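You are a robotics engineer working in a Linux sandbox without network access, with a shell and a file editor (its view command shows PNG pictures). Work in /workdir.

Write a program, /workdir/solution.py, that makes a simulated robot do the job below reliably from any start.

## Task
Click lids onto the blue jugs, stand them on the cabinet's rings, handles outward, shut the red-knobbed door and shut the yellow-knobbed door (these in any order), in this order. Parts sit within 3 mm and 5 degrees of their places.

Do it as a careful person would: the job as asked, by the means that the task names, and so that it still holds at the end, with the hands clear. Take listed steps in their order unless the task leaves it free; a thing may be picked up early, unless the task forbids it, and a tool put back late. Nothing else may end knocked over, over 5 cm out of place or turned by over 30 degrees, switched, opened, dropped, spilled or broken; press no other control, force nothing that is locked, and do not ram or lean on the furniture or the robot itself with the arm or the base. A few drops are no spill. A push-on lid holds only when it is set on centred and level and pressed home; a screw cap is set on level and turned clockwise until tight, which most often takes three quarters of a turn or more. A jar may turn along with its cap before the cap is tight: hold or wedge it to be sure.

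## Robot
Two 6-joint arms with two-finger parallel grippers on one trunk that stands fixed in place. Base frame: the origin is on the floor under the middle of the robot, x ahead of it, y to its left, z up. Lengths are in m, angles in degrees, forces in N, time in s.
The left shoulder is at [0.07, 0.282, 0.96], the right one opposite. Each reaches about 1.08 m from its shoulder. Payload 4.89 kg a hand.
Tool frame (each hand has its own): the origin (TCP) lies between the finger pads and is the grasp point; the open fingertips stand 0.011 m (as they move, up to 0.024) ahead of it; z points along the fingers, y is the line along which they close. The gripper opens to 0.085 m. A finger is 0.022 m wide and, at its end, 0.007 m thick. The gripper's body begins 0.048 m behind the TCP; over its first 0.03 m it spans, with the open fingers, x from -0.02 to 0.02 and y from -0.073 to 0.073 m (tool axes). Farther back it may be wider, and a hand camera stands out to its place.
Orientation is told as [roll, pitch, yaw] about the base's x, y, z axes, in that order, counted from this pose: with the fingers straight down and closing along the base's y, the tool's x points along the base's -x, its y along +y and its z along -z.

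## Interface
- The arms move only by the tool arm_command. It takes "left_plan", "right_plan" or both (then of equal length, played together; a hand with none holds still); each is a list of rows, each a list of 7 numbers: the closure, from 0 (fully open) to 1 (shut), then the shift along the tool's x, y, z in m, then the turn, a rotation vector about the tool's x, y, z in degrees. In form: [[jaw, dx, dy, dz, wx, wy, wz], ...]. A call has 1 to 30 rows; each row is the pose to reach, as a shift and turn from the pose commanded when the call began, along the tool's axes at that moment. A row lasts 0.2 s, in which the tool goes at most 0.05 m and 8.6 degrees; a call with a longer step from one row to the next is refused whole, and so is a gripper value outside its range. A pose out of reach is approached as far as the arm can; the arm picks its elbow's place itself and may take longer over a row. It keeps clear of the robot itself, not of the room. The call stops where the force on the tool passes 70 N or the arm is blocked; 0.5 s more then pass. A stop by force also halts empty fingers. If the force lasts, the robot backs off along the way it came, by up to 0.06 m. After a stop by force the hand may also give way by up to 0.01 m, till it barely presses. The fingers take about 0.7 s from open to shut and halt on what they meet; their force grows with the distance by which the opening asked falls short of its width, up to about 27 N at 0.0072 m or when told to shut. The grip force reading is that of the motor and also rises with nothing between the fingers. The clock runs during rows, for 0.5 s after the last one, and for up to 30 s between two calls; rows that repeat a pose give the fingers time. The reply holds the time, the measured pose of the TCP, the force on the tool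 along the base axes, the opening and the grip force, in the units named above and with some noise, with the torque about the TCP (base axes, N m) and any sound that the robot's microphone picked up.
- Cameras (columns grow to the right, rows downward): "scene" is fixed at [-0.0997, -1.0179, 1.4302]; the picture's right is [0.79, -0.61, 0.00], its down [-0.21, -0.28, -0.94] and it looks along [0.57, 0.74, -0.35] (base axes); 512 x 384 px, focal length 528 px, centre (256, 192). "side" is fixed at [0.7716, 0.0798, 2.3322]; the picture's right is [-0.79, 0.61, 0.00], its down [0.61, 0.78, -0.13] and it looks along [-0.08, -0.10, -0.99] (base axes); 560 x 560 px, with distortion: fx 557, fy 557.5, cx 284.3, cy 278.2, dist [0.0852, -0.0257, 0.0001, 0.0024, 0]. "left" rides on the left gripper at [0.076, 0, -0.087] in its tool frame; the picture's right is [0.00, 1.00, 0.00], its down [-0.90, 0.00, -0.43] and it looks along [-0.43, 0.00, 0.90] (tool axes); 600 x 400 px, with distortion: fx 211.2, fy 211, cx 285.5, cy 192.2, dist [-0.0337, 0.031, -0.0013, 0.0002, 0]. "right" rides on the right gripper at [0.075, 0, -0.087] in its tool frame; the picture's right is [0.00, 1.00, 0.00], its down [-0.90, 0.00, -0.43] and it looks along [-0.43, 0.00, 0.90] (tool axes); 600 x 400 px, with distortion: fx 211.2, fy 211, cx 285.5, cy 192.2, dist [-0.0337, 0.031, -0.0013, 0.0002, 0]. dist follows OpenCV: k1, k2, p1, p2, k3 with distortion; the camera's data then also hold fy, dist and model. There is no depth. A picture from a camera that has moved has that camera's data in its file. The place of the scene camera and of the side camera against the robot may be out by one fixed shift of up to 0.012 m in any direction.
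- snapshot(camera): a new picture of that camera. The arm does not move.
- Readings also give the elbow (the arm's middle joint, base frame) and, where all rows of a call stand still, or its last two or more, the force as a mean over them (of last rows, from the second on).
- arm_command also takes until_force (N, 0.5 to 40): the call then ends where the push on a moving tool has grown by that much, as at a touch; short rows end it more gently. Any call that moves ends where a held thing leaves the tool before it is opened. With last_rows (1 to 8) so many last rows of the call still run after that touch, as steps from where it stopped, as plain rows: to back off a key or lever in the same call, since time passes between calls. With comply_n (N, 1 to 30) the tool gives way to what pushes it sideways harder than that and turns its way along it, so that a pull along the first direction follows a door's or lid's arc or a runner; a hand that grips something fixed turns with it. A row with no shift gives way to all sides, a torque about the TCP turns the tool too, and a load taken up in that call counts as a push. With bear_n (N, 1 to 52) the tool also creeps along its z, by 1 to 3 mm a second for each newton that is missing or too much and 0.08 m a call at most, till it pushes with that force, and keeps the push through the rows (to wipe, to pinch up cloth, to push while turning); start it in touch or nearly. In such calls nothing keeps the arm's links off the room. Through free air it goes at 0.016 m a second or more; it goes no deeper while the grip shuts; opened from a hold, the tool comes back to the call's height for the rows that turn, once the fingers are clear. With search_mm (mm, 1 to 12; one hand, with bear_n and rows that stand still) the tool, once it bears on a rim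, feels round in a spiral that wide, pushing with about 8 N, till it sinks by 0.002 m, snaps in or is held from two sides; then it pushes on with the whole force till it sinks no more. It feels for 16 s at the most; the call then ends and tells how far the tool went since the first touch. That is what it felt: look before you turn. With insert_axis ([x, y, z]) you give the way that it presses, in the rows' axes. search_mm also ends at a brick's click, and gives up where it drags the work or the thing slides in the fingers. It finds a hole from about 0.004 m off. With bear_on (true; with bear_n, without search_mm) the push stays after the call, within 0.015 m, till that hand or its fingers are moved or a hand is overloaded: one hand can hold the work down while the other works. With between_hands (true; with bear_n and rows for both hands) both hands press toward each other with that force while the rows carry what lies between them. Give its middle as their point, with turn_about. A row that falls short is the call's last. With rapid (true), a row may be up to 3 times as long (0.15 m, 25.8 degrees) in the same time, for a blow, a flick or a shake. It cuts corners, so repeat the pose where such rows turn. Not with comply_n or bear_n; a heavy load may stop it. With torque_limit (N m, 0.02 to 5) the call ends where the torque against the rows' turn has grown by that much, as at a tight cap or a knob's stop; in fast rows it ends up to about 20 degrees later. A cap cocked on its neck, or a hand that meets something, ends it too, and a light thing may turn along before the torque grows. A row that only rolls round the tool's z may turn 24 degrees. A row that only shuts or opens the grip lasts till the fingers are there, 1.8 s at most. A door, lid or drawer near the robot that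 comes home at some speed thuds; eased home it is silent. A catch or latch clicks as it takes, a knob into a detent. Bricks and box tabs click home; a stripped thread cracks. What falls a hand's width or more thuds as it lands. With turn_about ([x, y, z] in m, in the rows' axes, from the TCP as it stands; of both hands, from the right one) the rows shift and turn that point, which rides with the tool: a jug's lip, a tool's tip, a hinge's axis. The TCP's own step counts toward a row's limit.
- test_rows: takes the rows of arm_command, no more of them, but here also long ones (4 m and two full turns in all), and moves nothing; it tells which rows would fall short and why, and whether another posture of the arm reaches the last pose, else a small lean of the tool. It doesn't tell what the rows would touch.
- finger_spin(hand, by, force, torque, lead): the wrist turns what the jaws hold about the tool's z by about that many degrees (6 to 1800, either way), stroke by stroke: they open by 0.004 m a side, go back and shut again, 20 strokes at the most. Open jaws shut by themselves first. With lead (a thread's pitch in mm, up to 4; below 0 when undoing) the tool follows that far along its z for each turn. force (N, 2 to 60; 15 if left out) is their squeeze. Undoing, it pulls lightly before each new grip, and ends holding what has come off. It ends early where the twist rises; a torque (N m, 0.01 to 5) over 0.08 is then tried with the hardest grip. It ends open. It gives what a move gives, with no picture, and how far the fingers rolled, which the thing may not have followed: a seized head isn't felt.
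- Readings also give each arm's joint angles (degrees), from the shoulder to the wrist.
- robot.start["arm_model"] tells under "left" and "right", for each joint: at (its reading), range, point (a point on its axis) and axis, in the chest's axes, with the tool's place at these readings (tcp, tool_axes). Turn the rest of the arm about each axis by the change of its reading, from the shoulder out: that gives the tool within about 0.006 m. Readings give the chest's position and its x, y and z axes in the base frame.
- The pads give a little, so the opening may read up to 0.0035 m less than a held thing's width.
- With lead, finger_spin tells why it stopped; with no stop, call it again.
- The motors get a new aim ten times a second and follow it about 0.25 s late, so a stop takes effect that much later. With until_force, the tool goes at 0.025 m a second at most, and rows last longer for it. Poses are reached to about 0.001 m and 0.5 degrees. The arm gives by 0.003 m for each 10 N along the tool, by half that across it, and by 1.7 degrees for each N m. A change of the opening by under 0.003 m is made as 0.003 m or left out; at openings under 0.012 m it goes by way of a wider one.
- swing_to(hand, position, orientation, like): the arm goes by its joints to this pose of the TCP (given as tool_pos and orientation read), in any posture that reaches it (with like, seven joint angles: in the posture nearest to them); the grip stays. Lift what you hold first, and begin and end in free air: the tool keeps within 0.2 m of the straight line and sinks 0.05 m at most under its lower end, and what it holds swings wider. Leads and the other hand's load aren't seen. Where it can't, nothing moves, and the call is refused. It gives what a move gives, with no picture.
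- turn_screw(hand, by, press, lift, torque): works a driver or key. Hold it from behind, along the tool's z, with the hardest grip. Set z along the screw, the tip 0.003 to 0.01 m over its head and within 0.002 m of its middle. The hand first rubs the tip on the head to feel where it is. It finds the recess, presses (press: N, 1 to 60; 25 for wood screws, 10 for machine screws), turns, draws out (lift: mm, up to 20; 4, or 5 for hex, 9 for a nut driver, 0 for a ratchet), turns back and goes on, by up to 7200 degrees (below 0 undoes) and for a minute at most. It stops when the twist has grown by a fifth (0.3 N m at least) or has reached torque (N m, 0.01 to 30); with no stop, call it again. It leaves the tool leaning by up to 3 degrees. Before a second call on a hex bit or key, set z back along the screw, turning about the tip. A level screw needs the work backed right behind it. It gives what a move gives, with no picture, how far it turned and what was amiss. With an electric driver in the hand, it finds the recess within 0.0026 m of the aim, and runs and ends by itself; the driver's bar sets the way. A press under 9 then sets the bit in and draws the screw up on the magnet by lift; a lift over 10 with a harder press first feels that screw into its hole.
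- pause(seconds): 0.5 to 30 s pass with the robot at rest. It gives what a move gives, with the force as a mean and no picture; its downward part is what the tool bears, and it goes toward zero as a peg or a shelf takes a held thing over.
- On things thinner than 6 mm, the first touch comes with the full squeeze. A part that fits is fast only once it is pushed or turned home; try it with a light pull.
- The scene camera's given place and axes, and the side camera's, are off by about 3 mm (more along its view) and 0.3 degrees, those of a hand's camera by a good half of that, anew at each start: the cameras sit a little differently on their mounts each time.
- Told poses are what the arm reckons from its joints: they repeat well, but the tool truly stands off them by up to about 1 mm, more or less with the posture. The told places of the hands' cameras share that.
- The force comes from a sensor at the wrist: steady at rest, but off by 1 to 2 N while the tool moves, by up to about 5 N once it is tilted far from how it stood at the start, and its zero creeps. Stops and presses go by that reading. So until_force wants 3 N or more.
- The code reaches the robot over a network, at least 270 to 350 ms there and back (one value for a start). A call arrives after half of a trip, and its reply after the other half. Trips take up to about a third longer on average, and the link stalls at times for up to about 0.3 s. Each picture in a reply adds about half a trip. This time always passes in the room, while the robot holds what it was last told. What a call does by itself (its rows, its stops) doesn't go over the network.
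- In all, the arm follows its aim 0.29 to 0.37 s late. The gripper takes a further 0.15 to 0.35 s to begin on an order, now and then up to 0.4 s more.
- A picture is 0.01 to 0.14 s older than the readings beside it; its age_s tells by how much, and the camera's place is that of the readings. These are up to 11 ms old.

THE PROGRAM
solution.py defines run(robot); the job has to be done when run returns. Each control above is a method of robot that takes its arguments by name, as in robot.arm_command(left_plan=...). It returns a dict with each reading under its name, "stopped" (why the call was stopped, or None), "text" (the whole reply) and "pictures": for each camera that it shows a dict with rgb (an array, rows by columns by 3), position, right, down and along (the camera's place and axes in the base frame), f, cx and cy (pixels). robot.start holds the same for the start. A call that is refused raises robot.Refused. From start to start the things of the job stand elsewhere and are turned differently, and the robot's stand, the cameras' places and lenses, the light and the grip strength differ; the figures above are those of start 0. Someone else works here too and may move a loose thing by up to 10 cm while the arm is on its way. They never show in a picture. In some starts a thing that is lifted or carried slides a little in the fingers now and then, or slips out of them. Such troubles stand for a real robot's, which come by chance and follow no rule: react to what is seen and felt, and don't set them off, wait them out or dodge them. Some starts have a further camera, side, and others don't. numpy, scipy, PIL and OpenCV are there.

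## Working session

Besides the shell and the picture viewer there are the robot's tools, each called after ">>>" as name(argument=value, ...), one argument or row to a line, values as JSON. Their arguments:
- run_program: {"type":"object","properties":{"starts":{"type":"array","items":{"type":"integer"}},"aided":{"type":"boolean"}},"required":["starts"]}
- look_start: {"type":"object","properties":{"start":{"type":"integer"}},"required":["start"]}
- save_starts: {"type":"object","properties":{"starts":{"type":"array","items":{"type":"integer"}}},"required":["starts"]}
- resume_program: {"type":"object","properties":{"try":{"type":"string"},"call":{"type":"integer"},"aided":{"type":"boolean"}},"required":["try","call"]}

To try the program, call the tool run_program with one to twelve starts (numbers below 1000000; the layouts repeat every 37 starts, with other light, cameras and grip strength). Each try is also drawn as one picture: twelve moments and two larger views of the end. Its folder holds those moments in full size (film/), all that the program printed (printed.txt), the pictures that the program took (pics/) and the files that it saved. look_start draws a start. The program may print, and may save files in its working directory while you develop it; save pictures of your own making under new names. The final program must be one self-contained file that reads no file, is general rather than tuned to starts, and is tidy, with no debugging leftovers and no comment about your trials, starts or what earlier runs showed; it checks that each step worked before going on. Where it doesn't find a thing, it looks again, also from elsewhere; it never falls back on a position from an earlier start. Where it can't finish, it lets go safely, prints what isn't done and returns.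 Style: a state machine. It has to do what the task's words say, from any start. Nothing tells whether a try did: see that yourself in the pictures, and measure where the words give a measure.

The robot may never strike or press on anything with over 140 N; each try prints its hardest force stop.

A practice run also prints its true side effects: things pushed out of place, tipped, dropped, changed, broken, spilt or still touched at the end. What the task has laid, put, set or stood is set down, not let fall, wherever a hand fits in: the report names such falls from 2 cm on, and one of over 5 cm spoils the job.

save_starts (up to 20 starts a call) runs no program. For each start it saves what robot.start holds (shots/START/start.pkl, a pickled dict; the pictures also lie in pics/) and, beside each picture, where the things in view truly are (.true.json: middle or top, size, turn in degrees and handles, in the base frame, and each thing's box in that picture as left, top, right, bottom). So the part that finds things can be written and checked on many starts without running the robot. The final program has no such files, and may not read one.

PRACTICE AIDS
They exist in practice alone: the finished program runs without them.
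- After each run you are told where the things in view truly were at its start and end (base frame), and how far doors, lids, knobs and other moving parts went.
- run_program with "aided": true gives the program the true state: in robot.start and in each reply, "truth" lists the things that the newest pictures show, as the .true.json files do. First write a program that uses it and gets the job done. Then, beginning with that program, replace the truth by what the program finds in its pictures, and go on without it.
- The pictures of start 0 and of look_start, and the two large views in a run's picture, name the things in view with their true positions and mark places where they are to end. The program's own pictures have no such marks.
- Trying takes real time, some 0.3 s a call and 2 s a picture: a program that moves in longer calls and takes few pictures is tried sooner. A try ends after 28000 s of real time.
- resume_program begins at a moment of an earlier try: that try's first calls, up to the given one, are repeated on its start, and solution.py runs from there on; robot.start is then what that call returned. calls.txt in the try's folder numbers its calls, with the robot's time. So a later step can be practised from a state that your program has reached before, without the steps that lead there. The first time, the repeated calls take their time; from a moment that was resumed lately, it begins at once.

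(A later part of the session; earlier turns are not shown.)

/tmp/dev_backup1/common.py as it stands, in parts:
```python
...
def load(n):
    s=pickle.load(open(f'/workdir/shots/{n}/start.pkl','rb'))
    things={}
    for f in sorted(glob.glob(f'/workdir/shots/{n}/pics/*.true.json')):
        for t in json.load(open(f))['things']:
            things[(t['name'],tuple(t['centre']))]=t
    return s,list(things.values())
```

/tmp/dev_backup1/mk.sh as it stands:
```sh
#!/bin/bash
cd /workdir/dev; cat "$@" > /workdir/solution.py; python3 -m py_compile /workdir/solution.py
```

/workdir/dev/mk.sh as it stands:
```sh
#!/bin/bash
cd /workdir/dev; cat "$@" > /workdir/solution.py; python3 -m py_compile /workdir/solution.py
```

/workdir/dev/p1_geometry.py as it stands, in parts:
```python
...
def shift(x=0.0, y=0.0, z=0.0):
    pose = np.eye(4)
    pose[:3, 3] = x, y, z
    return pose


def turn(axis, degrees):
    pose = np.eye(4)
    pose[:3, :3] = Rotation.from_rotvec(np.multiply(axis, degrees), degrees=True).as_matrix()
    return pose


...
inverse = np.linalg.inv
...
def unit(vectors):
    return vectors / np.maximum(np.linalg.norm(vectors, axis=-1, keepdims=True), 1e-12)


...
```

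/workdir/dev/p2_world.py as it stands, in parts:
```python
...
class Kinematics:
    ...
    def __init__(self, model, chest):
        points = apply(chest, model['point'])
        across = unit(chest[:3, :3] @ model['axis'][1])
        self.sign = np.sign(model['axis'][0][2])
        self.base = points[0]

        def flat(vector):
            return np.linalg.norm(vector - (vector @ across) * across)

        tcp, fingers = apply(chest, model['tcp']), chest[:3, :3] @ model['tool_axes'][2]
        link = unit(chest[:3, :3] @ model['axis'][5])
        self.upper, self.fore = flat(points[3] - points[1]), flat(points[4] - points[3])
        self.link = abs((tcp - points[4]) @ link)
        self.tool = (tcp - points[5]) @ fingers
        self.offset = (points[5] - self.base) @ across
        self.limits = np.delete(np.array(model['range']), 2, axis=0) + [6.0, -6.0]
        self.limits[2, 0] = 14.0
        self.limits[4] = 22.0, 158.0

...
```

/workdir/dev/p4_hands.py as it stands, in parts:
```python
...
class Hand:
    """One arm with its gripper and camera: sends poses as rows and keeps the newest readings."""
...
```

```bash
cd /workdir/dev; cat p6_things.py; cat devlog.py; cat q10.py; cat rlib.py; cat offplan.py
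```

```text
# --------------------------------------------------------------------------- finding jugs and lids


def lathe(*profile):
    return np.concatenate([circle(radius, height) for radius, height in profile])


def mouth(radius, height):
    """A circle drawn out to a spout opposite the handle."""
    points = circle(1.0, 0.0, 72)
    off_spout = np.degrees(np.arccos(-points[:, 0]))
    return points * (radius + 0.0045 * np.maximum(1.0 - off_spout / 30.0, 0.0) ** 1.5)[:, None] + height * Z


def jug_parts():
    along = unit(np.gradient(HANDLE[:, :2], axis=0))
    corners = [(out * a, side * b) for a, b in ((0.5, 0.3), (0.225, 0.5)) for out in (1, -1) for side in (1, -1)]
    sections = [[(r + out * thick * up, side * wide, h - out * thick * ahead) for out, side in corners]
                for (r, h, thick, wide), (ahead, up) in zip(HANDLE, along)]
    return [lathe((JUG_FOOT_RADIUS, 0.0), (0.0366, 0.004), (0.0429, 0.12)),
            np.r_[lathe((0.0429, 0.118), (0.0443, 0.121)), mouth(JUG_RIM_RADIUS, JUG_HEIGHT)],
            *(np.array(a + b) for a, b in zip(sections, sections[1:]))]


LID_SHAPE = Shape([lathe((LID_PLUG_RADIUS, 0.0), (LID_PLUG_RADIUS, 0.0205)),
                   lathe((LID_RADIUS, 0.0205), (LID_RADIUS, LID_FLANGE), (0.02, 0.03))], layered=True)
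OPEN_JUG_SHAPE = Shape(jug_parts(), [mouth(0.0444, JUG_HEIGHT - 0.0008)], haze=0.5)
LIDDED_JUG_SHAPE = Shape(jug_parts() + [LID_SHAPE.parts[1] + LID_SEAT * Z], haze=0.5)


def shape_of(thing):
    return LID_SHAPE if isinstance(thing, Lid) else LIDDED_JUG_SHAPE if thing.lidded else OPEN_JUG_SHAPE


def fit_resting(views, thing, screens, reaches=WIDE, spread=0.008):
    """Fits the pose of a thing that stands or lies about where it is thought to."""
    if tilt_of(thing.pose) > 1.0:
        middle = shift(*thing.middle)
        centred = inverse(middle) @ thing.pose
        return fit(views, shape_of(thing),
                   lambda values, _: middle @ nudge(values[:6]) @ centred @ nudge([0, 0, 0, 0, 0, values[6]]),
                   (spread, spread, 0.002, 0.02, 0.02, 0.1, 0.08), screens, reaches)
    found = fit(views, shape_of(thing), lambda values, _: slid(thing.pose, values),
                (spread, spread, 0.0005, 1e-6 if isinstance(thing, Lid) else 0.1), screens, reaches)
    shows_handle = np.sum(found.points[:, 0] > 0.06) >= 6
    found.pose = slid(thing.pose, found.values * [1, 1, 0, shows_handle])
    return found


def fit_again(views, thing, screens):
    """Fits a resting thing close to its known pose, or farther off where that is clearly better."""
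    close, far = (fit_resting(views, thing, screens, reaches) for reaches in (NARROW, WIDE))
    return far if far.support > close.support + 0.02 else close


def fit_held(view, thing, screens):
    """Fits the pose of a thing in the fingers, in which it may have slid down or swung."""
    twist, swing, swings = (0.004, 0.004, ()) if isinstance(thing, Lid) else (0.015, 0.06, (10.0, -10.0))

    def attempt(reaches, slide, swing, sunk=0.0, swung=0.0):
        held = turn(Y, swung) @ inverse(view.tool) @ thing.pose
        return fit([view], shape_of(thing),
                   lambda values, _: shift(z=values[6] - sunk) @ view.tool @ nudge(values[:6]) @ held,
                   (0.0007, 0.001, 0.0007, twist, swing, twist, slide), screens, reaches)

    slips = [(sunk, 0.0) for sunk in (0.0, 0.006, 0.012)] + [(0.002, swung) for swung in swings]
    still = max((attempt(reaches, 0.0005, 0.004) for reaches in (NARROW, WIDE)), key=lambda found: found.support)
    slipped = max((attempt(WIDE, 0.004, swing, *slip) for slip in slips), key=lambda found: found.support)
    return slipped if slipped.support > still.support + 0.08 else still


def contrast(views, thing, screens):
    """How much bluer it is just inside than just outside the silhouette of a supposed thing."""
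    falls = [np.zeros(20)]
    for view in views:
        points, normals, _ = Shape(shape_of(thing).parts).outline(view, thing.pose)
        seen = view.sees(apply(thing.pose, points), screens)
        pixels, across = view.project(apply(thing.pose, points[seen])), 3.0 * normals[seen]
        falls.append(view.sample(view.blue, pixels - across) - view.sample(view.blue, pixels + across))
    return np.clip(np.concatenate(falls), -0.1, 0.1).mean()


def blue_spots(views, scene, window, height, templates, count):
    """The places in a window of the cabinet's plan where, at a height over the top, the pairs of
    points of a template lie inside and outside something blue; each with its template's number."""
    step, margin = 0.005, 22
    (left, right), (front, back) = window
    plan = np.mgrid[left - margin * step:right + margin * step:step,
                    front - margin * step:back + margin * step:step, 0:1][..., 0]
    points = apply(scene.cabinet, np.moveaxis(plan, 0, -1))
    points[..., 2] += height - BOARD_THICKNESS / 3
    screens = Scene(scene.cabinet, scene.doors).screens()
    maps = np.float32([np.where(view.sees(points, screens), view.sample(view.blue, view.project(points)), np.nan)
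                       for view in views])

    def offset(point):
        i, j = np.round(np.divide(point[:2], step)).astype(int) + margin
        return maps[:, i:maps.shape[1] - 2 * margin + i, j:maps.shape[2] - 2 * margin + j]

    votes = []
    for inner, outer in templates:
        total, seen = 0.0, len(inner) / 2
        for a, b in zip(inner, outer):
            fall = np.clip(offset(a) - offset(b), -0.1, 0.1)
            total, seen = total + np.nansum(fall, axis=0), seen + np.isfinite(fall).sum(axis=0)
        votes.append(total / seen)
    best = np.max(votes, axis=0)
    peaks = np.argwhere((best == ndimage.maximum_filter(best, 11)) & (best > 0.025))
    peaks = peaks[np.argsort(-best[tuple(peaks.T)])[:count]]
    spots = points[tuple(peaks.T + margin)]
    spots[:, 2] = scene.top_under(spots, 0.03)
    return zip(spots, np.argmax(votes, axis=0)[tuple(peaks.T)])


def guesses(views, scene, window, count):
    """Groups of supposed things: in each group the ways that one blue spot may be explained."""
    disc = [(circle(0.039, 0.0, 24), circle(0.055, 0.0, 24))]
    for point, _ in blue_spots(views, scene, window, LID_FLANGE, disc, count):
        yield [Lid(standing(*point, 0.0))]
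    for point, _ in blue_spots(views, scene, window, JUG_HEIGHT, disc, count):
        yield [Jug(standing(*point, heading)) for heading in range(0, 360, 15)]
    border = np.array([(x, y, 0.0) for x in (-1.0, -0.5, 0.0, 0.5, 1.0) for y in (-1.0, 0.0, 1.0)
                       if abs(x) == 1.0 or y])
    outer = border * [0.06, 0.06, 0.0] + 0.04 * X * border * (border[:, 1:2] == 0.0)
    headings = range(0, 180, 15)
    oblongs = [[apply(turn(Z, heading), points) for points in (border * [0.06, 0.028, 0.0], outer)]
               for heading in headings]
    for ways in (('left', 'right'), ('on handle',)):
        for point, k in blue_spots(views, scene, window, LYING_WAYS[ways[0]][0], oblongs, count):
            heading = headings[k] + heading_of(scene.cabinet[:3, 0])
            yield [Jug(lying(*point, heading + back, way)) for back in (0, 180) for way in ways]


def shows_lid(views, pose, screens):
    """Whether the views show the deep blue of a lid where one at that pose would be."""
    points = apply(pose, circle(0.025, LID_FLANGE, 12))
    blues = np.concatenate([np.zeros(2)] + [view.sample(view.blue, view.project(points[view.sees(points, screens)]))
                                            for view in views])
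    return np.median(blues) > 0.28


def tab_turn(views, pose, screens):
    """By how much the tab of a lid is turned from the x axis of its pose."""
    turns = np.arange(-90.0, 90.0, 3.0)
    frames = np.array([pose @ turn(Z, degrees) for degrees in turns])
    merits = np.zeros(len(turns))
    for view in views:
        eye = inverse(frames) @ view.camera[:, 3]
        ends = np.array([[(-0.013, y, 0.0455), (0.013, y, 0.0455)] for y in (-0.006, 0.006)]
                        + [[(-0.015, 0.006, 0.029), (0.015, 0.006, 0.029)], [(0.016, -0.005, 0.029), (0.016, 0.005, 0.029)]])
        for (a, b), count in zip(ends, (8, 8, 9, 3)):
            facing = np.c_[np.sign(eye[:, :2]), np.ones(len(turns))][:, None]
            points = apply(frames, np.linspace(a, b, count) * facing)
            pixels = view.project(points)
            across = 1.2 * unit(pixels[:, -1:] - pixels[:, :1])[..., ::-1] * [1.0, -1.0]
            steps = (view.sample(view.light, pixels + across) - view.sample(view.light, pixels - across))
            merits += count * np.sqrt(abs(np.mean(steps * view.sees(points, screens), axis=1)))
    return turns[ndimage.gaussian_filter1d(merits, 1.0, mode='wrap').argmax()]


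def door_angle(views, scene, colour):
    """How far a door stands open, by its knob; None if the views don't show the knob."""
    angles = np.arange(-3.0, DOOR_STOP + 3.0, 0.5)
    knobs = np.array([apply(scene.door_frame(colour, angle), KNOB) for angle in angles])
    merits = np.zeros(len(angles))
    for view in views:
        tint = view.colours[colour]
        size = view.focal[0] * KNOB_RADIUS / np.linalg.norm(knobs - view.camera[:3, 3], axis=1)
        inner, outer = (view.sample(tint, view.project(knobs)[:, None]
                                    + size[:, None, None] * circle(radius, 0.0, 12)[:, :2]) for radius in (0.45, 1.9))
        merits += np.maximum(inner.mean(axis=1) - np.percentile(outer, 75, axis=1) - 0.02, 0.0) * view.sees(knobs)
    best = merits.argmax()
    near = (abs(angles - angles[best]) < 6.0) * np.maximum(merits - merits[best] / 2, 0.0)
    return float(np.clip(near @ angles / near.sum(), 0.0, DOOR_STOP)) if merits[best] > 0.08 else None


def nearest_views(views, thing, screens):
    showing = [view for view in views if view.sees(thing.middle + circle(0.04, 0.0, 6), screens).mean() > 0.4]
    return sorted(showing, key=lambda view: np.linalg.norm(view.camera[:3, 3] - thing.middle))[:4]


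def find_things(views, scene, window, known=(), count=7):
    """The jugs and lids that the views show in a window of the cabinet's plan, besides the known ones."""
    found = Scene(scene.cabinet, scene.doors, *([t for t in known if isinstance(t, kind)] for kind in (Jug, Lid)))
    screens, fits = found.screens(), []
    for group in guesses(views, scene, window, count):
        near = nearest_views(views, group[0], screens)
        for thing in sorted(group, key=lambda guess: -contrast(near, guess, screens))[:3]:
            if isinstance(thing, Jug) and shows_lid(near, thing.pose @ thing.seat(), screens):
                thing.tab = 0.0
            result = fit_resting(near, thing, screens)
            thing.pose = result.pose
            if isinstance(thing, Jug) or shows_lid(near, thing.pose, screens):
                fits.append((result.support * min(1.0, result.count / 80), thing, near))
    things = []
    for support, thing, near in sorted(fits, key=lambda entry: -entry[0]):
        if support > 0.4 and all(np.linalg.norm((thing.middle - other.middle)[:2]) > 0.07 for other in [*known, *things]):
            if isinstance(thing, Lid):
                thing.pose = thing.pose @ turn(Z, tab_turn(near, thing.pose, screens))
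            elif thing.lidded:
                thing.tab = tab_turn(near, thing.pose @ thing.seat(), screens)
            things.append(thing)
    return things


def take_stock(views, scene, remembered):
    """Puts the jugs and lids that the views show into the scene, with what is remembered of them."""
    scene.jugs, scene.lids = [], []
    kept = []
    for thing in remembered:
        screens = Scene(scene.cabinet, scene.doors, [other for other in remembered if other is not thing]).screens()
        near = nearest_views(views, thing, screens)
        found = fit_again(near, thing, screens)
        if found.support * min(1.0, found.count / 80) > 0.45 and scene.rests(thing) and not thing.missed:
            thing.pose = found.pose
            kept.append(thing)
    things = kept + find_things(views, scene, ((-0.85, 0.85), (-0.2, 0.24)), kept)
    scene.lids = [thing for thing in things if isinstance(thing, Lid)]
    scene.jugs = [thing for thing in things if isinstance(thing, Jug)]
    lost = [thing for thing in remembered if isinstance(thing, Jug) and thing not in kept]
    lid_came_off = len(scene.lids) > len(RING_SPOTS) - sum(getattr(thing, 'clicked', False) for thing in remembered)
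    for jug in scene.jugs:
        if jug not in kept and lost:
            old = min(lost, key=lambda old: np.linalg.norm(old.middle - jug.middle) + (old.lidded != jug.lidded))
            lost.remove(old)
            jug.failures, jug.clicked = old.failures, old.clicked and (jug.lidded or not lid_came_off)
            if jug.clicked and not jug.lidded:
                jug.tab = old.tab
        if not jug.clicked:
            jug.tab, screens = None, scene.screens((jug,))
            near, seat = nearest_views(views, jug, screens), jug.pose @ jug.seat()
            if jug.upright and shows_lid(near, seat, screens):
                scene.lids.append(Lid(seat @ turn(Z, tab_turn(near, seat, screens))))


def ring_as_seen(view, scene, ring):
    """The pose of a jug on a ring, by the rings that this view shows."""
    found = fit([view], RINGS, lambda values, _: slid(scene.cabinet, values), (0.001, 0.001, 0.0003, 0.002),
                scene.screens(), NEAR)
    return found.pose @ inverse(scene.cabinet) @ ring if found.support > 0.4 else ring


# ---- DEV LOGGING
import pickle, time, sys, traceback, copy
np.set_printoptions(precision=1, suppress=True, linewidth=200)
LOG = open('log.txt', 'w'); REC = []; CALLS = [0]; JOB = [None]; T0 = time.time()
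def log(*a): print(*a, file=LOG, flush=True)
def short(t): return 'touch' if t and 'as much as was asked' in t else t
class Proxy:
    def __init__(s, robot): s.r = robot; s.start = robot.start; s.Refused = robot.Refused; s.truth = None; s.time = 0
    def arm_command(s, **k):
        rep = s.r.arm_command(**k); CALLS[0] += 1; s.time = rep['time']
        side = 'left' if 'left_plan' in k else 'right'
        h = [l for l in rep['text'].splitlines() if l.startswith('heard')]
        if rep['stopped'] or h: log('      #%d %s stop=%r F=%s w=%.4f %s' % (CALLS[0], side[0], short(rep["stopped"]), np.array(rep[side + '_ft_force']), rep[side + '_gripper_width'], h))
        return rep
    def snapshot(s, **k):
        rep = s.r.snapshot(**k); CALLS[0] += 1; s.truth = rep.get('truth'); s.pic = dict(rep['pictures'][k['camera']]); s.pic.pop('rgb'); return rep
def plain(t): return dict(kind=type(t).__name__, pose=t.pose.copy(), tab=getattr(t, 'tab', None), clicked=getattr(t, 'clicked', None), id=id(t))
_look = Hand.look
def look(hand):
    v = _look(hand); v.n = CALLS[0]; v.truth = hand.robot.truth; S = JOB[0].scene
    REC.append(dict(n=v.n, pic=hand.robot.pic, side=hand.side, tool=hand.pose, width=hand.width, mount=hand.mount.copy(), truth=v.truth, state=JOB[0].now,
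                    cabinet=S.cabinet, doors=dict(S.doors), things=[plain(t) for t in S.jugs + S.lids], load=id(hand.load), thing=id(JOB[0].move.thing) if JOB[0].move else None,
                    kind=JOB[0].move.grasp.kind if JOB[0].move else None))
    pickle.dump(REC, open('dump.pkl', 'wb'))
    return v
Hand.look = look
def err(thing, T, pose=None):
    if not T: return ''
    pose = thing.pose if pose is None else pose
    isjug = isinstance(thing, Jug); c = apply(pose, [0.0178, 0, 0.0735] if isjug else [0, 0, 0.023])
    C = [t for t in T if t['name'] == ('small blue jug' if isjug else 'blue lid')]
    if not C: return 'not in truth'
    t = min(C, key=lambda t: np.linalg.norm(t['centre'] - c))
    return 'err %s %s dyaw %.0f tilt %s/%.0f' % (((c - t['centre']) * 1000), ((apply(pose, [0.0805, 0, 0.093]) - t['handles'][0]) * 1000) if isjug else '',
        wrap(2 * (heading_of(pose[:3, 1]) - t['yaw'])) / 2, t['tilt'], tilt_of(pose))
_locate = Job.locate
def locate(s, thing, views):
    before = thing.pose; scr = s.scene.screens((thing,)); f = fit_again(views, thing, scr); g = fit_resting(views[-1:], replace(thing, pose=f.pose), scr, NARROW)
    log('    locate #%d %s n%d sup %.2f/%.2f cnt %d moved %s %.1fdeg' % (views[-1].n, type(thing).__name__, len(views), f.support, g.support, g.count, (f.pose - before)[:3, 3] * 1000, gap(f.pose, before)[1]), err(thing, views[-1].truth, f.pose))
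    _locate(s, thing, views)
Job.locate = locate
_fit_held = fit_held
def fit_held(view, thing, screens):
    f = _fit_held(view, thing, screens)
    log('    held #%d %s sup %.2f cnt %d w %.4f moved %s %.1fdeg' % (view.n, type(thing).__name__, f.support, f.count, view.hand.width, (f.pose - thing.pose)[:3, 3] * 1000, gap(f.pose, thing.pose)[1]), err(thing, view.truth, f.pose))
    return f
_ring = ring_as_seen
def ring_as_seen(view, scene, ring):
    r = _ring(view, scene, ring); log('    ring seen off', (inverse(ring) @ r)[:3, 3] * 1000); return r
_on = Job.on_ring
def on_ring(s, jug):
    o = inverse(s.scene.nearest_ring(jug)) @ jug.pose; r = _on(s, jug); log('    off ring', o[:3, 3] * 1000, '%.1fdeg' % heading_of(o[:3, 0]), r); return r
Job.on_ring = on_ring
_door = door_angle
def door_angle(views, scene, colour):
    r = _door(views, scene, colour); log('    door', colour, r, [t['now'] for t in (views[-1].truth or []) if colour in t['name'] and 'now' in t] if views else ''); return r
_lower = Job.lower
def lower(s, pose):
    r = _lower(s, pose); log('    lowered to %.1f' % (r * 1000)); return r
Job.lower = lower
_feel = Hand.feel
def feel(h, goal, force, step=0.005):
    r = _feel(h, goal, force, step)
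    if r > 0.002: log('    feel left %.1f' % (r * 1000))
    return r
Hand.feel = feel
_stock = take_stock
def take_stock(views, scene, remembered):
    _stock(views, scene, remembered); T = [t for v in views for t in (v.truth or [])]
    log('  stock from %d views; doors %s cabinet %s %.1f' % (len(views), scene.doors, scene.cabinet[:3, 3] * 1000, heading_of(scene.cabinet[:3, 0])), [(t['pivot'], t['now']) for t in {t['name']: t for t in T if 'door' in t['name']}.values()])
    for t in scene.jugs + scene.lids: log('    ', type(t).__name__, scene.local(t.pose[:3, 3]) * 1000, 'kept' * (t in remembered), getattr(t, 'tab', ''), getattr(t, 'clicked', ''), err(t, T))
def desc(S, m):
    t = m.target; l = S.local(t[:3, 3]); tool = m.thing.pose @ m.grasp.tool; f = S.local(m.thing.pose[:3, 3])
    return '%s %s %s %.0f>%.0f (%.2f,%.2f)>(%.2f,%.2f) %s c%.1f' % (m.hand.side, type(m.thing).__name__, m.grasp.kind, 180 - tilt_of(tool), 180 - tilt_of(t @ m.grasp.tool), f[0], f[1], l[0], l[1], 'lie' * int(tilt_of(t) > 30), m.cost)
def wrap_state(name):
    f = getattr(Job, name)
    def g(s):
        s.now = name; log('%s #%d t=%.0f real=%.0f' % (name.upper() if name == 'approach' else ' ' + name, CALLS[0], s.hands[0].robot.time, time.time() - T0), desc(s.scene, s.move) if name == 'approach' else '')
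        if time.time() - T0 > CAP and name != 'finish': log('TIME CAP'); return s.finish
        try: return f(s)
        except Trouble as e: log('TROUBLE', name, e); raise
    g.__name__ = name; setattr(Job, name, g)
for _n in 'find_cabinet survey choose approach take carry set_down seat_lid press_lid shelve inspect shut_door recover finish'.split(): wrap_state(_n)
CAP = 1500; Job.MOST_TROUBLES = 5
def run(robot):
    JOB[0] = Job(Proxy(robot))
    try: JOB[0].run()
    except Exception: log('CRASH', traceback.format_exc()); raise
    log('END', dict(JOB[0].tries), 'real=%.0f' % (time.time() - T0))
from q5 import *
from scipy.special import ndtr
np.set_printoptions(precision=1, suppress=True, linewidth=200)
def foot_offset(view, ring, channel='crisp', blur=1.0, span=66):
    angles = np.radians(np.arange(-span, span+1, 4.0)); ways = np.c_[np.cos(angles), np.sin(angles), 0*angles]
    radii = np.arange(0.025, 0.052, 0.0004)
    lines = RING_RADIUS + np.arange(-0.003, 0.0031, 0.0002); gaps = np.arange(0.0, 0.0125, 0.0002)
    out=[]
    for way in ways:
        px = view.project(apply(ring, way * radii[:, None])); prof = view.sample(getattr(view, channel), px)
        tang = unit(np.diff(view.project(apply(ring, RING_RADIUS*way + np.cross(Z, way)*[[0.0],[0.001]])),axis=0))[0]
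        d=(px[-1]-px[0])/(radii[-1]-radii[0]); sigma = blur/abs(d[0]*tang[1]-d[1]*tang[0])
        L,G=np.meshgrid(lines,gaps,indexing='ij'); L=L[...,None];G=G[...,None]
        jug=ndtr((L-G-radii)/sigma); line=np.maximum(ndtr((np.minimum(L+0.002,9)-radii)/sigma)-ndtr((np.maximum(L-0.002,L-G)-radii)/sigma),0)
        A=np.stack([np.ones_like(jug),line,jug],-1); N=np.swapaxes(A,-1,-2)@A+1e-6*np.eye(3); b=prof@A
        c=np.linalg.solve(N,b[...,None])[...,0]; cost=prof@prof-np.sum(c*b,-1)
        cost[(c[...,1]<0)|(c[...,2]<0)]=9
        out.append(cost.min(0))
    out=np.array(out); out=out/out.min(1,keepdims=True); out=np.log(out)
    grid=np.mgrid[-0.005:0.0051:0.0001,-0.005:0.0051:0.0001].reshape(2,-1).T
    g=(RING_RADIUS-JUG_FOOT_RADIUS)-grid@ways[:,:2].T
    tot=sum(np.interp(g[:,k],gaps,out[k]) for k in range(len(ways)))
    return grid[tot.argmin()]*1000, tot.min()/len(ways)
def samples():
    P=pickle.load(open('/workdir/runs/014_start16/dump.pkl','rb')); d=load_run('013_start16')[309]; S,th=scene_of(d); C=true_cab(load_run('013_start16'))
    for k in (9,11,12,13,15,16,17):
        p=P[k]; h=RH('right'); h.pose=p['tool']; h.width=p['width']; h.mount=d['mount']; yield '014 %d %s'%(k,p['tag']),View(p['pic'],h),S,S.nearest_ring(th),p['truth'],C
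    for run in ['012_start2','012_start13','013_start0','013_start3','013_start16','013_start32']:
        D=load_run(run); C=true_cab(D)
        for d in D.values():
            if d['state']=='shelve' and d['load']!=d['thing']:
                S,th=scene_of(d); yield run+' %d'%d['n'],view_of(run,d),S,S.nearest_ring(th),d['truth'],C
def true_off(T,C,ring0):
    J=min([truth_jug(t) for t in T if t['name']=='small blue jug'],key=lambda p:gap(p,ring0)[0]); R=Scene(C).nearest_ring(Jug(J))
    L=min([np.array(t['centre']) for t in T if t['name']=='blue lid'],key=lambda c:np.linalg.norm(c-J[:3,3]))
    return apply(inverse(R),J[:3,3])[:2]*1000,apply(inverse(R),L)[:2]*1000
if __name__=='__main__':
  E=[]
  for name,v,S,ring0,T,C in samples():
    ring=ring_as_seen(v,S,ring0); a,b=true_off(T,C,ring0); r=[foot_offset(v,ring,ch,bl) for ch,bl in (('crisp',1.0),('crisp',1.4),('blue',1.1))]
    print('%-16s'%name,'true',a,b,*[f'{x} {c:.2f}' for x,c in r],sep='  '); E.append(np.r_[tuple(x-(a+b)/2 for x,c in r)+(a-b,)])
  E=np.array(E)[7:]; print(E.mean(0),E.std(0))
from vlib import *
import glob
class RH:
    def __init__(s,side): s.side=side
def load_run(run):
    D=pickle.load(open(f'/workdir/runs/{run}/dump.pkl','rb'))
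    F=sorted([f for f in glob.glob(f'/workdir/runs/{run}/pics/*.png') if '/000_' not in f],key=lambda f:int(f.split('/')[-1].split('_')[0]))
    if len(F)!=len(D): print('pics',len(F),'records',len(D))
    for d,f in zip(D,F): d['file']=f; assert d['side'] in f
    return {d['n']:d for d in D}
def rgb_of(run,d):
    return cv2.imread(d['file'])[...,::-1].copy()
def view_of(run,d,mount=None):
    h=RH(d['side']); h.pose=d['tool']; h.width=d['width']; h.mount=d['mount'] if mount is None else mount
    p=dict(d['pic']); p['rgb']=rgb_of(run,d); v=View(p,h); v.rgb=p['rgb']; v.truth=d['truth']; v.d=d; v.n=d['n']; return v
def scene_of(d):
    S=Scene(d['cabinet'],dict(d['doors'])); thing=None
    for t in d['things']:
        o=Lid(t['pose']) if t['kind']=='Lid' else Jug(t['pose'],t['tab'],t['clicked'])
        (S.lids if t['kind']=='Lid' else S.jugs).append(o)
        if t['id']==d['thing']: thing=o
    return S,thing
from lib import *
import sys,time
class H:
    def __init__(s,side,st):
        s.side=side; s.kinematics=Kinematics(st['arm_model'][side],shift(*st['chest position'])); sg=1 if side=='left' else -1
        s.park=s.pose=hand_pose(s.kinematics.base+[0.36,0.14*sg,0.24],sg*15)
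def desc(S,m):
    if m is None: return 'NONE'
    t=m.target; l=S.local(t[:3,3]); tool=m.thing.pose@m.grasp.tool
    if m.onto is not None: return '%s-LID%.0f'%(m.hand.side[0],180-tilt_of(tool))
    if S.inside(t[:3,3]): return '%s-RING%.0f'%(m.hand.side[0],180-tilt_of(tool))
    return '%s-%s%s%.0f>%.0f(%.2f,%.2f%s)'%(m.hand.side[0],'L'*isinstance(m.thing,Lid),m.grasp.kind,180-tilt_of(tool),180-tilt_of(t@m.grasp.tool),l[0],l[1],'' if tilt_of(t)<30 else ',lie')
def setup(n):
    s,T=load(n); S=truth_scene(T); hands=[H('left',s),H('right',s)]
    return S,Planner(S,hands,trunk_solids(shift(*s['chest position']),[h.kinematics for h in hands]))
def simulate(S,P):
    out=[]
    for it in range(16):
        if all(j.placed for j in S.jugs): return out,True
        m=P.next_move(); out.append(desc(S,m))
        if m is None: break
        if m.onto is not None:
            S.lids.remove(m.thing); m.onto.tab=heading_of((inverse(m.onto.pose)@m.target)[:3,0]); m.onto.clicked=True
        else:
            m.thing.left.append(m.thing.pose)
            if isinstance(m.thing,Jug): m.thing.placed=bool(S.inside(m.target[:3,3]))
            m.thing.pose=m.target
    return out,False
if __name__=='__main__':
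  for n in map(int,sys.argv[1:]):
    S,P=setup(n); t=time.time(); out,ok=simulate(S,P)
    print(n,'OK' if ok else 'FAIL',len(out),'%.0fs'%(time.time()-t),*out,flush=True)
```

```bash
cd /workdir/dev; cat > exp7.py <<'EOF'


import pickle
def fk(model, chest, q):
    T = np.eye(4)
    for at, p, a, v in zip(model['at'], model['point'], model['axis'], q):
        T = T @ shift(*p) @ turn(unit(np.array(a)), v - at) @ shift(*-np.array(p))
    P = shift(*model['tcp']); P[:3, :3] = np.transpose(model['tool_axes'])
    return chest @ T @ P
def run(robot):
    readings = dict(robot.start)
    chest = shift(*readings['chest position']); chest[:3, :3] = np.transpose(readings['chest axes'])
    H = [Hand(robot, s, readings, chest) for s in ('left', 'right')]
    out = []
    for h in H:
        model = robot.start['arm_model'][h.side]; q0 = np.array(model['at'], float)
        print(h.side, model['at'], model['range'])
        for top in (165, 15):
          for w1 in (30, 60, 90, 120, 144, 170, 200):
            for roll in (-150, -90, -30, 30, 63, 90, 150):
                if h.side == 'right' and roll not in (-90, 63): continue
                if top == 15 and roll not in (-90, 63): continue
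                qa = np.array([-10, 30, 0, 75, w1, 90, roll], float)
                qs = [q0 + (qa - q0) * t for t in np.linspace(0, 1, 9)[1:]]
                w2s = np.r_[np.linspace(90, 130 if top > 90 else 50, 4)[1:], np.linspace(132 if top > 90 else 48, top, 12)]
                qs += [np.r_[qa[:5], w, roll] for w in w2s]
                poses = np.array([fk(model, chest, q) for q in qs])
                steps = inverse(h.pose) @ poses
                turns = Rotation.from_matrix(steps[:, :3, :3]).as_rotvec(degrees=True)
                try:
                    t = robot.test_rows(**{h.side + '_plan': np.c_[np.ones(len(steps)), steps[:, :3, 3], turns].tolist()})['text']
                except robot.Refused as e: t = 'REF ' + str(e)
                out.append((h.side, top, w1, roll, w2s, t))
    pickle.dump(out, open('out.pkl', 'wb'))
EOF
./mk.sh p[1-6]_*.py exp7.py
```

```text
(no output)
```

>>> run_program(
  starts=[0],
)

```text
start 0: the program ran to its end; ended at 35 s after 91 calls; force stops 0; side effects: none; picture: runs/016_start0/film.png
truly, at the start (base frame, m): small blue jug middle [0.615, 0.367, 0.796], turned -101.0 degrees; small blue jug middle [0.433, 0.279, 0.796], turned -65.0 degrees; small blue jug middle [1.103, -0.334, 0.744], turned 49.0 degrees; blue lid middle [0.574, 0.093, 0.745], turned -75.0 degrees; blue lid middle [0.663, 0.005, 0.745], turned -35.0 degrees; blue lid middle [0.751, -0.083, 0.745], turned 5.0 degrees; red-knobbed door middle [0.526, 0.186, 0.851], turned to 112.0 degrees (shut 0.0, open 120.0); yellow-knobbed door middle [0.843, -0.131, 0.851], turned to 112.0 degrees (shut 0.0, open 120.0); jug cabinet middle [0.8, 0.143, 0.849], turned -45.0 degrees
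truly, at the end (base frame, m): small blue jug middle [0.615, 0.367, 0.796], turned -101.0 degrees; small blue jug middle [0.433, 0.279, 0.796], turned -65.0 degrees; small blue jug middle [1.103, -0.334, 0.744], turned 49.0 degrees; blue lid middle [0.574, 0.093, 0.745], turned -75.0 degrees; blue lid middle [0.663, 0.005, 0.745], turned -35.0 degrees; blue lid middle [0.751, -0.083, 0.745], turned 5.0 degrees; red-knobbed door middle [0.526, 0.186, 0.851], turned to 112.0 degrees (shut 0.0, open 120.0); yellow-knobbed door middle [0.843, -0.131, 0.851], turned to 112.0 degrees (shut 0.0, open 120.0); jug cabinet middle [0.8, 0.143, 0.849], turned -45.0 degrees
truly, parts that move: red-knobbed door turns from 0 (shut) to 120 (open) degrees: 112 at the start, 112 to 112 on the way, 112 at the end; yellow-knobbed door turns from 0 (shut) to 120 (open) degrees: 112 at the start, 112 to 112 on the way, 112 at the end
left [-4.3, -2.22, 0.0, 92.22, 89.98, 89.99, -4.28] [[-170.0, 170.0], [-95.0, 112.0], [0.0, 0.0], [2.0, 164.0], [-66.0, 273.0], [-170.0, 170.0], [-175.0, 175.0]]
right [15.54, 6.11, 0.0, 86.35, 92.4, 90.04, 15.59] [[-170.0, 170.0], [-95.0, 112.0], [0.0, 0.0], [2.0, 164.0], [-66.0, 273.0], [-170.0, 170.0], [-175.0, 175.0]]
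```

```bash
cd /workdir/dev; python3 -c "
import pickle,re
for s,top,w1,roll,w2s,t in pickle.load(open('/workdir/runs/016_start0/out.pkl','rb')):
    print(s,top,w1,roll,t[:170].replace('\n',' | '))
print(w2s)
" | cut -c1-200
```

```text
left 165 30 -150 left hand would fall short: row 15, 16, 17, 18, 19, 20, 21, 22, 23 (row 15: the arm would meet the robot's body; short by 0.003 m and 85.0 degrees; no clear posture reach
left 165 30 -90 left hand would fall short: row 18, 19, 20, 21, 22, 23 (row 18: the arm would meet the robot's body; short by 0.006 m and 1.0 degrees; no clear posture reaches the last p
left 165 30 -30 every row is in reach
left 165 30 30 left hand would fall short: row 21, 22, 23 (row 21: the arm would meet the robot's body; short by 0.003 m and 1.0 degrees; no clear posture reaches the last pose from her
left 165 30 63 left hand would fall short: row 18, 19, 20, 21, 22, 23 (row 18: the arm would meet the robot's body; short by 0.013 m and 3.0 degrees; no clear posture reaches the last p
left 165 30 90 left hand would fall short: row 18, 19, 20, 21, 22, 23 (row 18: the arm would meet the robot's body; short by 0.006 m and 1.0 degrees; no clear posture reaches the last p
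left 165 30 150 every row is in reach
left 165 60 -150 left hand would fall short: row 20, 21, 22, 23 (row 20: the arm would meet the robot's body; short by 0.012 m and 3.0 degrees; no clear posture reaches the last pose from
left 165 60 -90 left hand would fall short: row 21, 22, 23 (row 21: the arm would meet the robot's body; short by 0.015 m and 4.0 degrees; no clear posture reaches the last pose from her
left 165 60 -30 every row is in reach
left 165 60 30 left hand would fall short: row 20, 21, 22, 23 (row 20: the arm would meet the robot's body; short by 0.012 m and 3.0 degrees; no clear posture reaches the last pose from
left 165 60 63 left hand would fall short: row 19, 20, 21, 22, 23 (row 19: the arm would meet the robot's body; short by 0.012 m and 3.0 degrees; no clear posture reaches the last pose 
left 165 60 90 left hand would fall short: row 21, 22, 23 (row 21: the arm would meet the robot's body; short by 0.015 m and 4.0 degrees; no clear posture reaches the last pose from her
left 165 60 150 every row is in reach
left 165 90 -150 left hand would fall short: row 19, 20, 21, 22, 23 (row 19: the arm would meet the robot's body; short by 0.012 m and 3.0 degrees; no clear posture reaches the last pose 
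left 165 90 -90 left hand would fall short: row 20, 21, 22, 23 (row 20: the arm would meet the robot's body; short by 0.013 m and 3.0 degrees; no clear posture reaches the last pose from
left 165 90 -30 every row is in reach
left 165 90 30 left hand would fall short: row 19, 20, 21, 22, 23 (row 19: the arm would meet the robot's body; short by 0.013 m and 3.0 degrees; no clear posture reaches the last pose 
left 165 90 63 left hand would fall short: row 18, 19, 20, 21, 22, 23 (row 18: the arm would meet the robot's body; short by 0.011 m and 3.0 degrees; no clear posture reaches the last p
left 165 90 90 left hand would fall short: row 20, 21, 22, 23 (row 20: the arm would meet the robot's body; short by 0.012 m and 3.0 degrees; no clear posture reaches the last pose from
left 165 90 150 every row is in reach
left 165 120 -150 left hand would fall short: row 18, 19, 20, 21, 22, 23 (row 18: the arm would meet the robot's body; short by 0.004 m and 1.0 degrees; no clear posture reaches the last p
left 165 120 -90 left hand would fall short: row 19, 20, 21, 22, 23 (row 19: the arm would meet the robot's body; short by 0.008 m and 2.0 degrees; no clear posture reaches the last pose 
left 165 120 -30 every row is in reach
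left 165 120 30 left hand would fall short: row 18, 19, 20, 21, 22, 23 (row 18: the arm would meet the robot's body; short by 0.005 m and 1.0 degrees; no clear posture reaches the last p
left 165 120 63 left hand would fall short: row 17, 18, 19, 20, 21, 22, 23 (row 17: the arm would meet the robot's body; short by 0.006 m and 1.0 degrees; no clear posture reaches the la
left 165 120 90 left hand would fall short: row 19, 20, 21, 22, 23 (row 19: the arm would meet the robot's body; short by 0.007 m and 2.0 degrees; no clear posture reaches the last pose 
left 165 120 150 every row is in reach
left 165 144 -150 left hand would fall short: row 19, 20, 21, 22, 23 (row 19: the arm would meet the robot's body; short by 0.01 m and 2.0 degrees; another posture of the arm reaches the l
left 165 144 -90 left hand would fall short: row 19, 20, 21, 22, 23 (row 19: the arm would meet the robot's body; short by 0.011 m and 3.0 degrees; no clear posture reaches the last pose 
left 165 144 -30 every row is in reach
left 165 144 30 left hand would fall short: row 19, 20, 21, 22, 23 (row 19: the arm would meet the robot's body; short by 0.011 m and 3.0 degrees; another posture of the arm reaches the 
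left 165 144 63 left hand would fall short: row 17, 18, 19, 20, 21, 22, 23 (row 17: the arm would meet the robot's body; short by 0.006 m and 2.0 degrees; no clear posture reaches the la
left 165 144 90 left hand would fall short: row 19, 20, 21, 22, 23 (row 19: the arm would meet the robot's body; short by 0.01 m and 2.0 degrees; no clear posture reaches the last pose f
left 165 144 150 left hand would fall short: row 16, 17, 18, 19, 20, 21, 22, 23 (row 16: joint 3 at its end (1 is at the shoulder); short by 0.007 m and 171.0 degrees; another posture of 
left 165 170 -150 every row is in reach
left 165 170 -90 left hand would fall short: row 19, 20, 21, 22, 23 (row 19: the arm would meet the robot's body; short by 0.009 m and 2.0 degrees; no clear posture reaches the last pose 
left 165 170 -30 every row is in reach
left 165 170 30 every row is in reach
left 165 170 63 left hand would fall short: row 18, 19, 20, 21, 22, 23 (row 18: the arm would meet the robot's body; short by 0.013 m and 3.0 degrees; another posture of the arm reaches 
left 165 170 90 left hand would fall short: row 19, 20, 21, 22, 23 (row 19: the arm would meet the robot's body; short by 0.009 m and 2.0 degrees; no clear posture reaches the last pose 
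left 165 170 150 left hand would fall short: row 11 (row 11: joint 3 at its end (1 is at the shoulder); short by 0.034 m and 215.0 degrees; another posture of the arm reaches the last pos
left 165 200 -150 left hand would fall short: row 22, 23 (row 22: the arm would meet the robot's body; short by 0.015 m and 4.0 degrees; no clear posture reaches the last pose from here; i
left 165 200 -90 left hand would fall short: row 20, 21, 22, 23 (row 20: the arm would meet the robot's body; short by 0.013 m and 3.0 degrees; no clear posture reaches the last pose from
left 165 200 -30 every row is in reach
left 165 200 30 left hand would fall short: row 21, 22, 23 (row 21: the arm would meet the robot's body; short by 0.003 m and 1.0 degrees; another posture of the arm reaches the last pos
left 165 200 63 left hand would fall short: row 19, 20, 21, 22, 23 (row 19: the arm would meet the robot's body; short by 0.013 m and 3.0 degrees; no clear posture reaches the last pose 
left 165 200 90 left hand would fall short: row 20, 21, 22, 23 (row 20: the arm would meet the robot's body; short by 0.013 m and 3.0 degrees; no clear posture reaches the last pose from
left 165 200 150 left hand would fall short: row 10 (row 10: joint 3 at its end (1 is at the shoulder); short by 0.037 m and 233.0 degrees; another posture of the arm reaches the last pos
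left 15 30 -90 every row is in reach
left 15 30 63 every row is in reach
left 15 60 -90 every row is in reach
left 15 60 63 every row is in reach
left 15 90 -90 every row is in reach
left 15 90 63 every row is in reach
left 15 120 -90 every row is in reach
left 15 120 63 every row is in reach
left 15 144 -90 every row is in reach
left 15 144 63 every row is in reach
left 15 170 -90 every row is in reach
left 15 170 63 every row is in reach
left 15 200 -90 every row is in reach
left 15 200 63 every row is in reach
right 165 30 -90 right hand would fall short: row 18, 19, 20, 21, 22, 23 (row 18: the arm would meet the robot's body; short by 0.006 m and 1.0 degrees; no clear posture reaches the last 
right 165 30 63 right hand would fall short: row 18, 19, 20, 21, 22, 23 (row 18: the arm would meet the robot's body; short by 0.011 m and 3.0 degrees; no clear posture reaches the last 
right 165 60 -90 right hand would fall short: row 21, 22, 23 (row 21: the arm would meet the robot's body; short by 0.014 m and 3.0 degrees; no clear posture reaches the last pose from he
right 165 60 63 right hand would fall short: row 19, 20, 21, 22, 23 (row 19: the arm would meet the robot's body; short by 0.012 m and 3.0 degrees; no clear posture reaches the last pose
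right 165 90 -90 right hand would fall short: row 20, 21, 22, 23 (row 20: the arm would meet the robot's body; short by 0.012 m and 3.0 degrees; no clear posture reaches the last pose fro
right 165 90 63 right hand would fall short: row 18, 19, 20, 21, 22, 23 (row 18: the arm would meet the robot's body; short by 0.01 m and 2.0 degrees; no clear posture reaches the last p
right 165 120 -90 right hand would fall short: row 19, 20, 21, 22, 23 (row 19: the arm would meet the robot's body; short by 0.007 m and 2.0 degrees; no clear posture reaches the last pose
right 165 120 63 right hand would fall short: row 17, 18, 19, 20, 21, 22, 23 (row 17: the arm would meet the robot's body; short by 0.005 m and 1.0 degrees; no clear posture reaches the l
right 165 144 -90 right hand would fall short: row 19, 20, 21, 22, 23 (row 19: the arm would meet the robot's body; short by 0.01 m and 2.0 degrees; no clear posture reaches the last pose 
right 165 144 63 right hand would fall short: row 17, 18, 19, 20, 21, 22, 23 (row 17: the arm would meet the robot's body; short by 0.006 m and 1.0 degrees; no clear posture reaches the l
right 165 170 -90 right hand would fall short: row 19, 20, 21, 22, 23 (row 19: the arm would meet the robot's body; short by 0.009 m and 2.0 degrees; no clear posture reaches the last pose
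right 165 170 63 right hand would fall short: row 18, 19, 20, 21, 22, 23 (row 18: the arm would meet the robot's body; short by 0.013 m and 3.0 degrees; another posture of the arm reaches
right 165 200 -90 right hand would fall short: row 20, 21, 22, 23 (row 20: the arm would meet the robot's body; short by 0.013 m and 3.0 degrees; no clear posture reaches the last pose fro
right 165 200 63 right hand would fall short: row 19, 20, 21, 22, 23 (row 19: the arm would meet the robot's body; short by 0.013 m and 3.0 degrees; no clear posture reaches the last pose
right 15 30 -90 every row is in reach
right 15 30 63 every row is in reach
right 15 60 -90 every row is in reach
right 15 60 63 every row is in reach
right 15 90 -90 every row is in reach
right 15 90 63 every row is in reach
right 15 120 -90 every row is in reach
right 15 120 63 every row is in reach
right 15 144 -90 every row is in reach
right 15 144 63 every row is in reach
right 15 170 -90 every row is in reach
right 15 170 63 every row is in reach
right 15 200 -90 every row is in reach
right 15 200 63 every row is in reach
[76.66666667 63.33333333 50.         48.         45.         42.
 39.         36.         33.         30.         27.         24.
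 21.         18.         15.        ]
```

```bash
cd /workdir/dev; sed -i 's/self.limits\[4\] = 22.0, 158.0/self.limits[4] = 20.0, 143.0/' p2_world.py
cat lib.py | head -20; cp -r /workdir/dev /tmp/devcopy; cd /tmp/devcopy; (OMP_NUM_THREADS=1 python3 offplan.py $(seq 0 2 36) > /tmp/o1.txt 2>&1 &) ; (OMP_NUM_THREADS=1 python3 offplan.py $(seq 1 2 35) > /tmp/o2.txt 2>&1 &) ; sleep 200; cat /tmp/o1.txt /tmp/o2.txt | cut -c1-220
```

```text
import glob
exec(''.join(open(f).read() for f in sorted(glob.glob('/workdir/dev/p[0-9]_*.py')))+open('/workdir/dev/truth.py').read())
from common import *
0 OK 9 179s r-LID0 l-LID15 r-flat30>105(0.37,-0.13) r-LID0 l-handle40>40(-0.11,-0.09) r-RING65 r-RING55 r-tab0>0(0.11,-0.09) r-RING65
1 OK 10 43s r-LID0 r-LID15 r-rim30>30(0.00,-0.09) r-LID0 l-tab0>0(0.00,-0.09) r-RING65 l-tab0>0(-0.11,-0.09) r-RING65 l-tab0>0(-0.11,-0.09) r-RING65
3 OK 10 101s r-LID0 l-LID15 r-flat35>35(-0.00,-0.09) r-LID0 l-tab0>0(-0.00,-0.09) r-RING65 l-handle40>40(-0.11,-0.09) r-RING65 l-tab15>15(-0.00,-0.09) r-RING65
5 OK 10 40s r-LID0 r-LID0 l-handle10>10(-0.49,-0.12) r-LID15 r-tab0>0(-0.11,-0.08) r-RING65 r-tab0>0(0.11,-0.08) r-RING65 l-tab0>0(-0.11,-0.08) r-RING65
```

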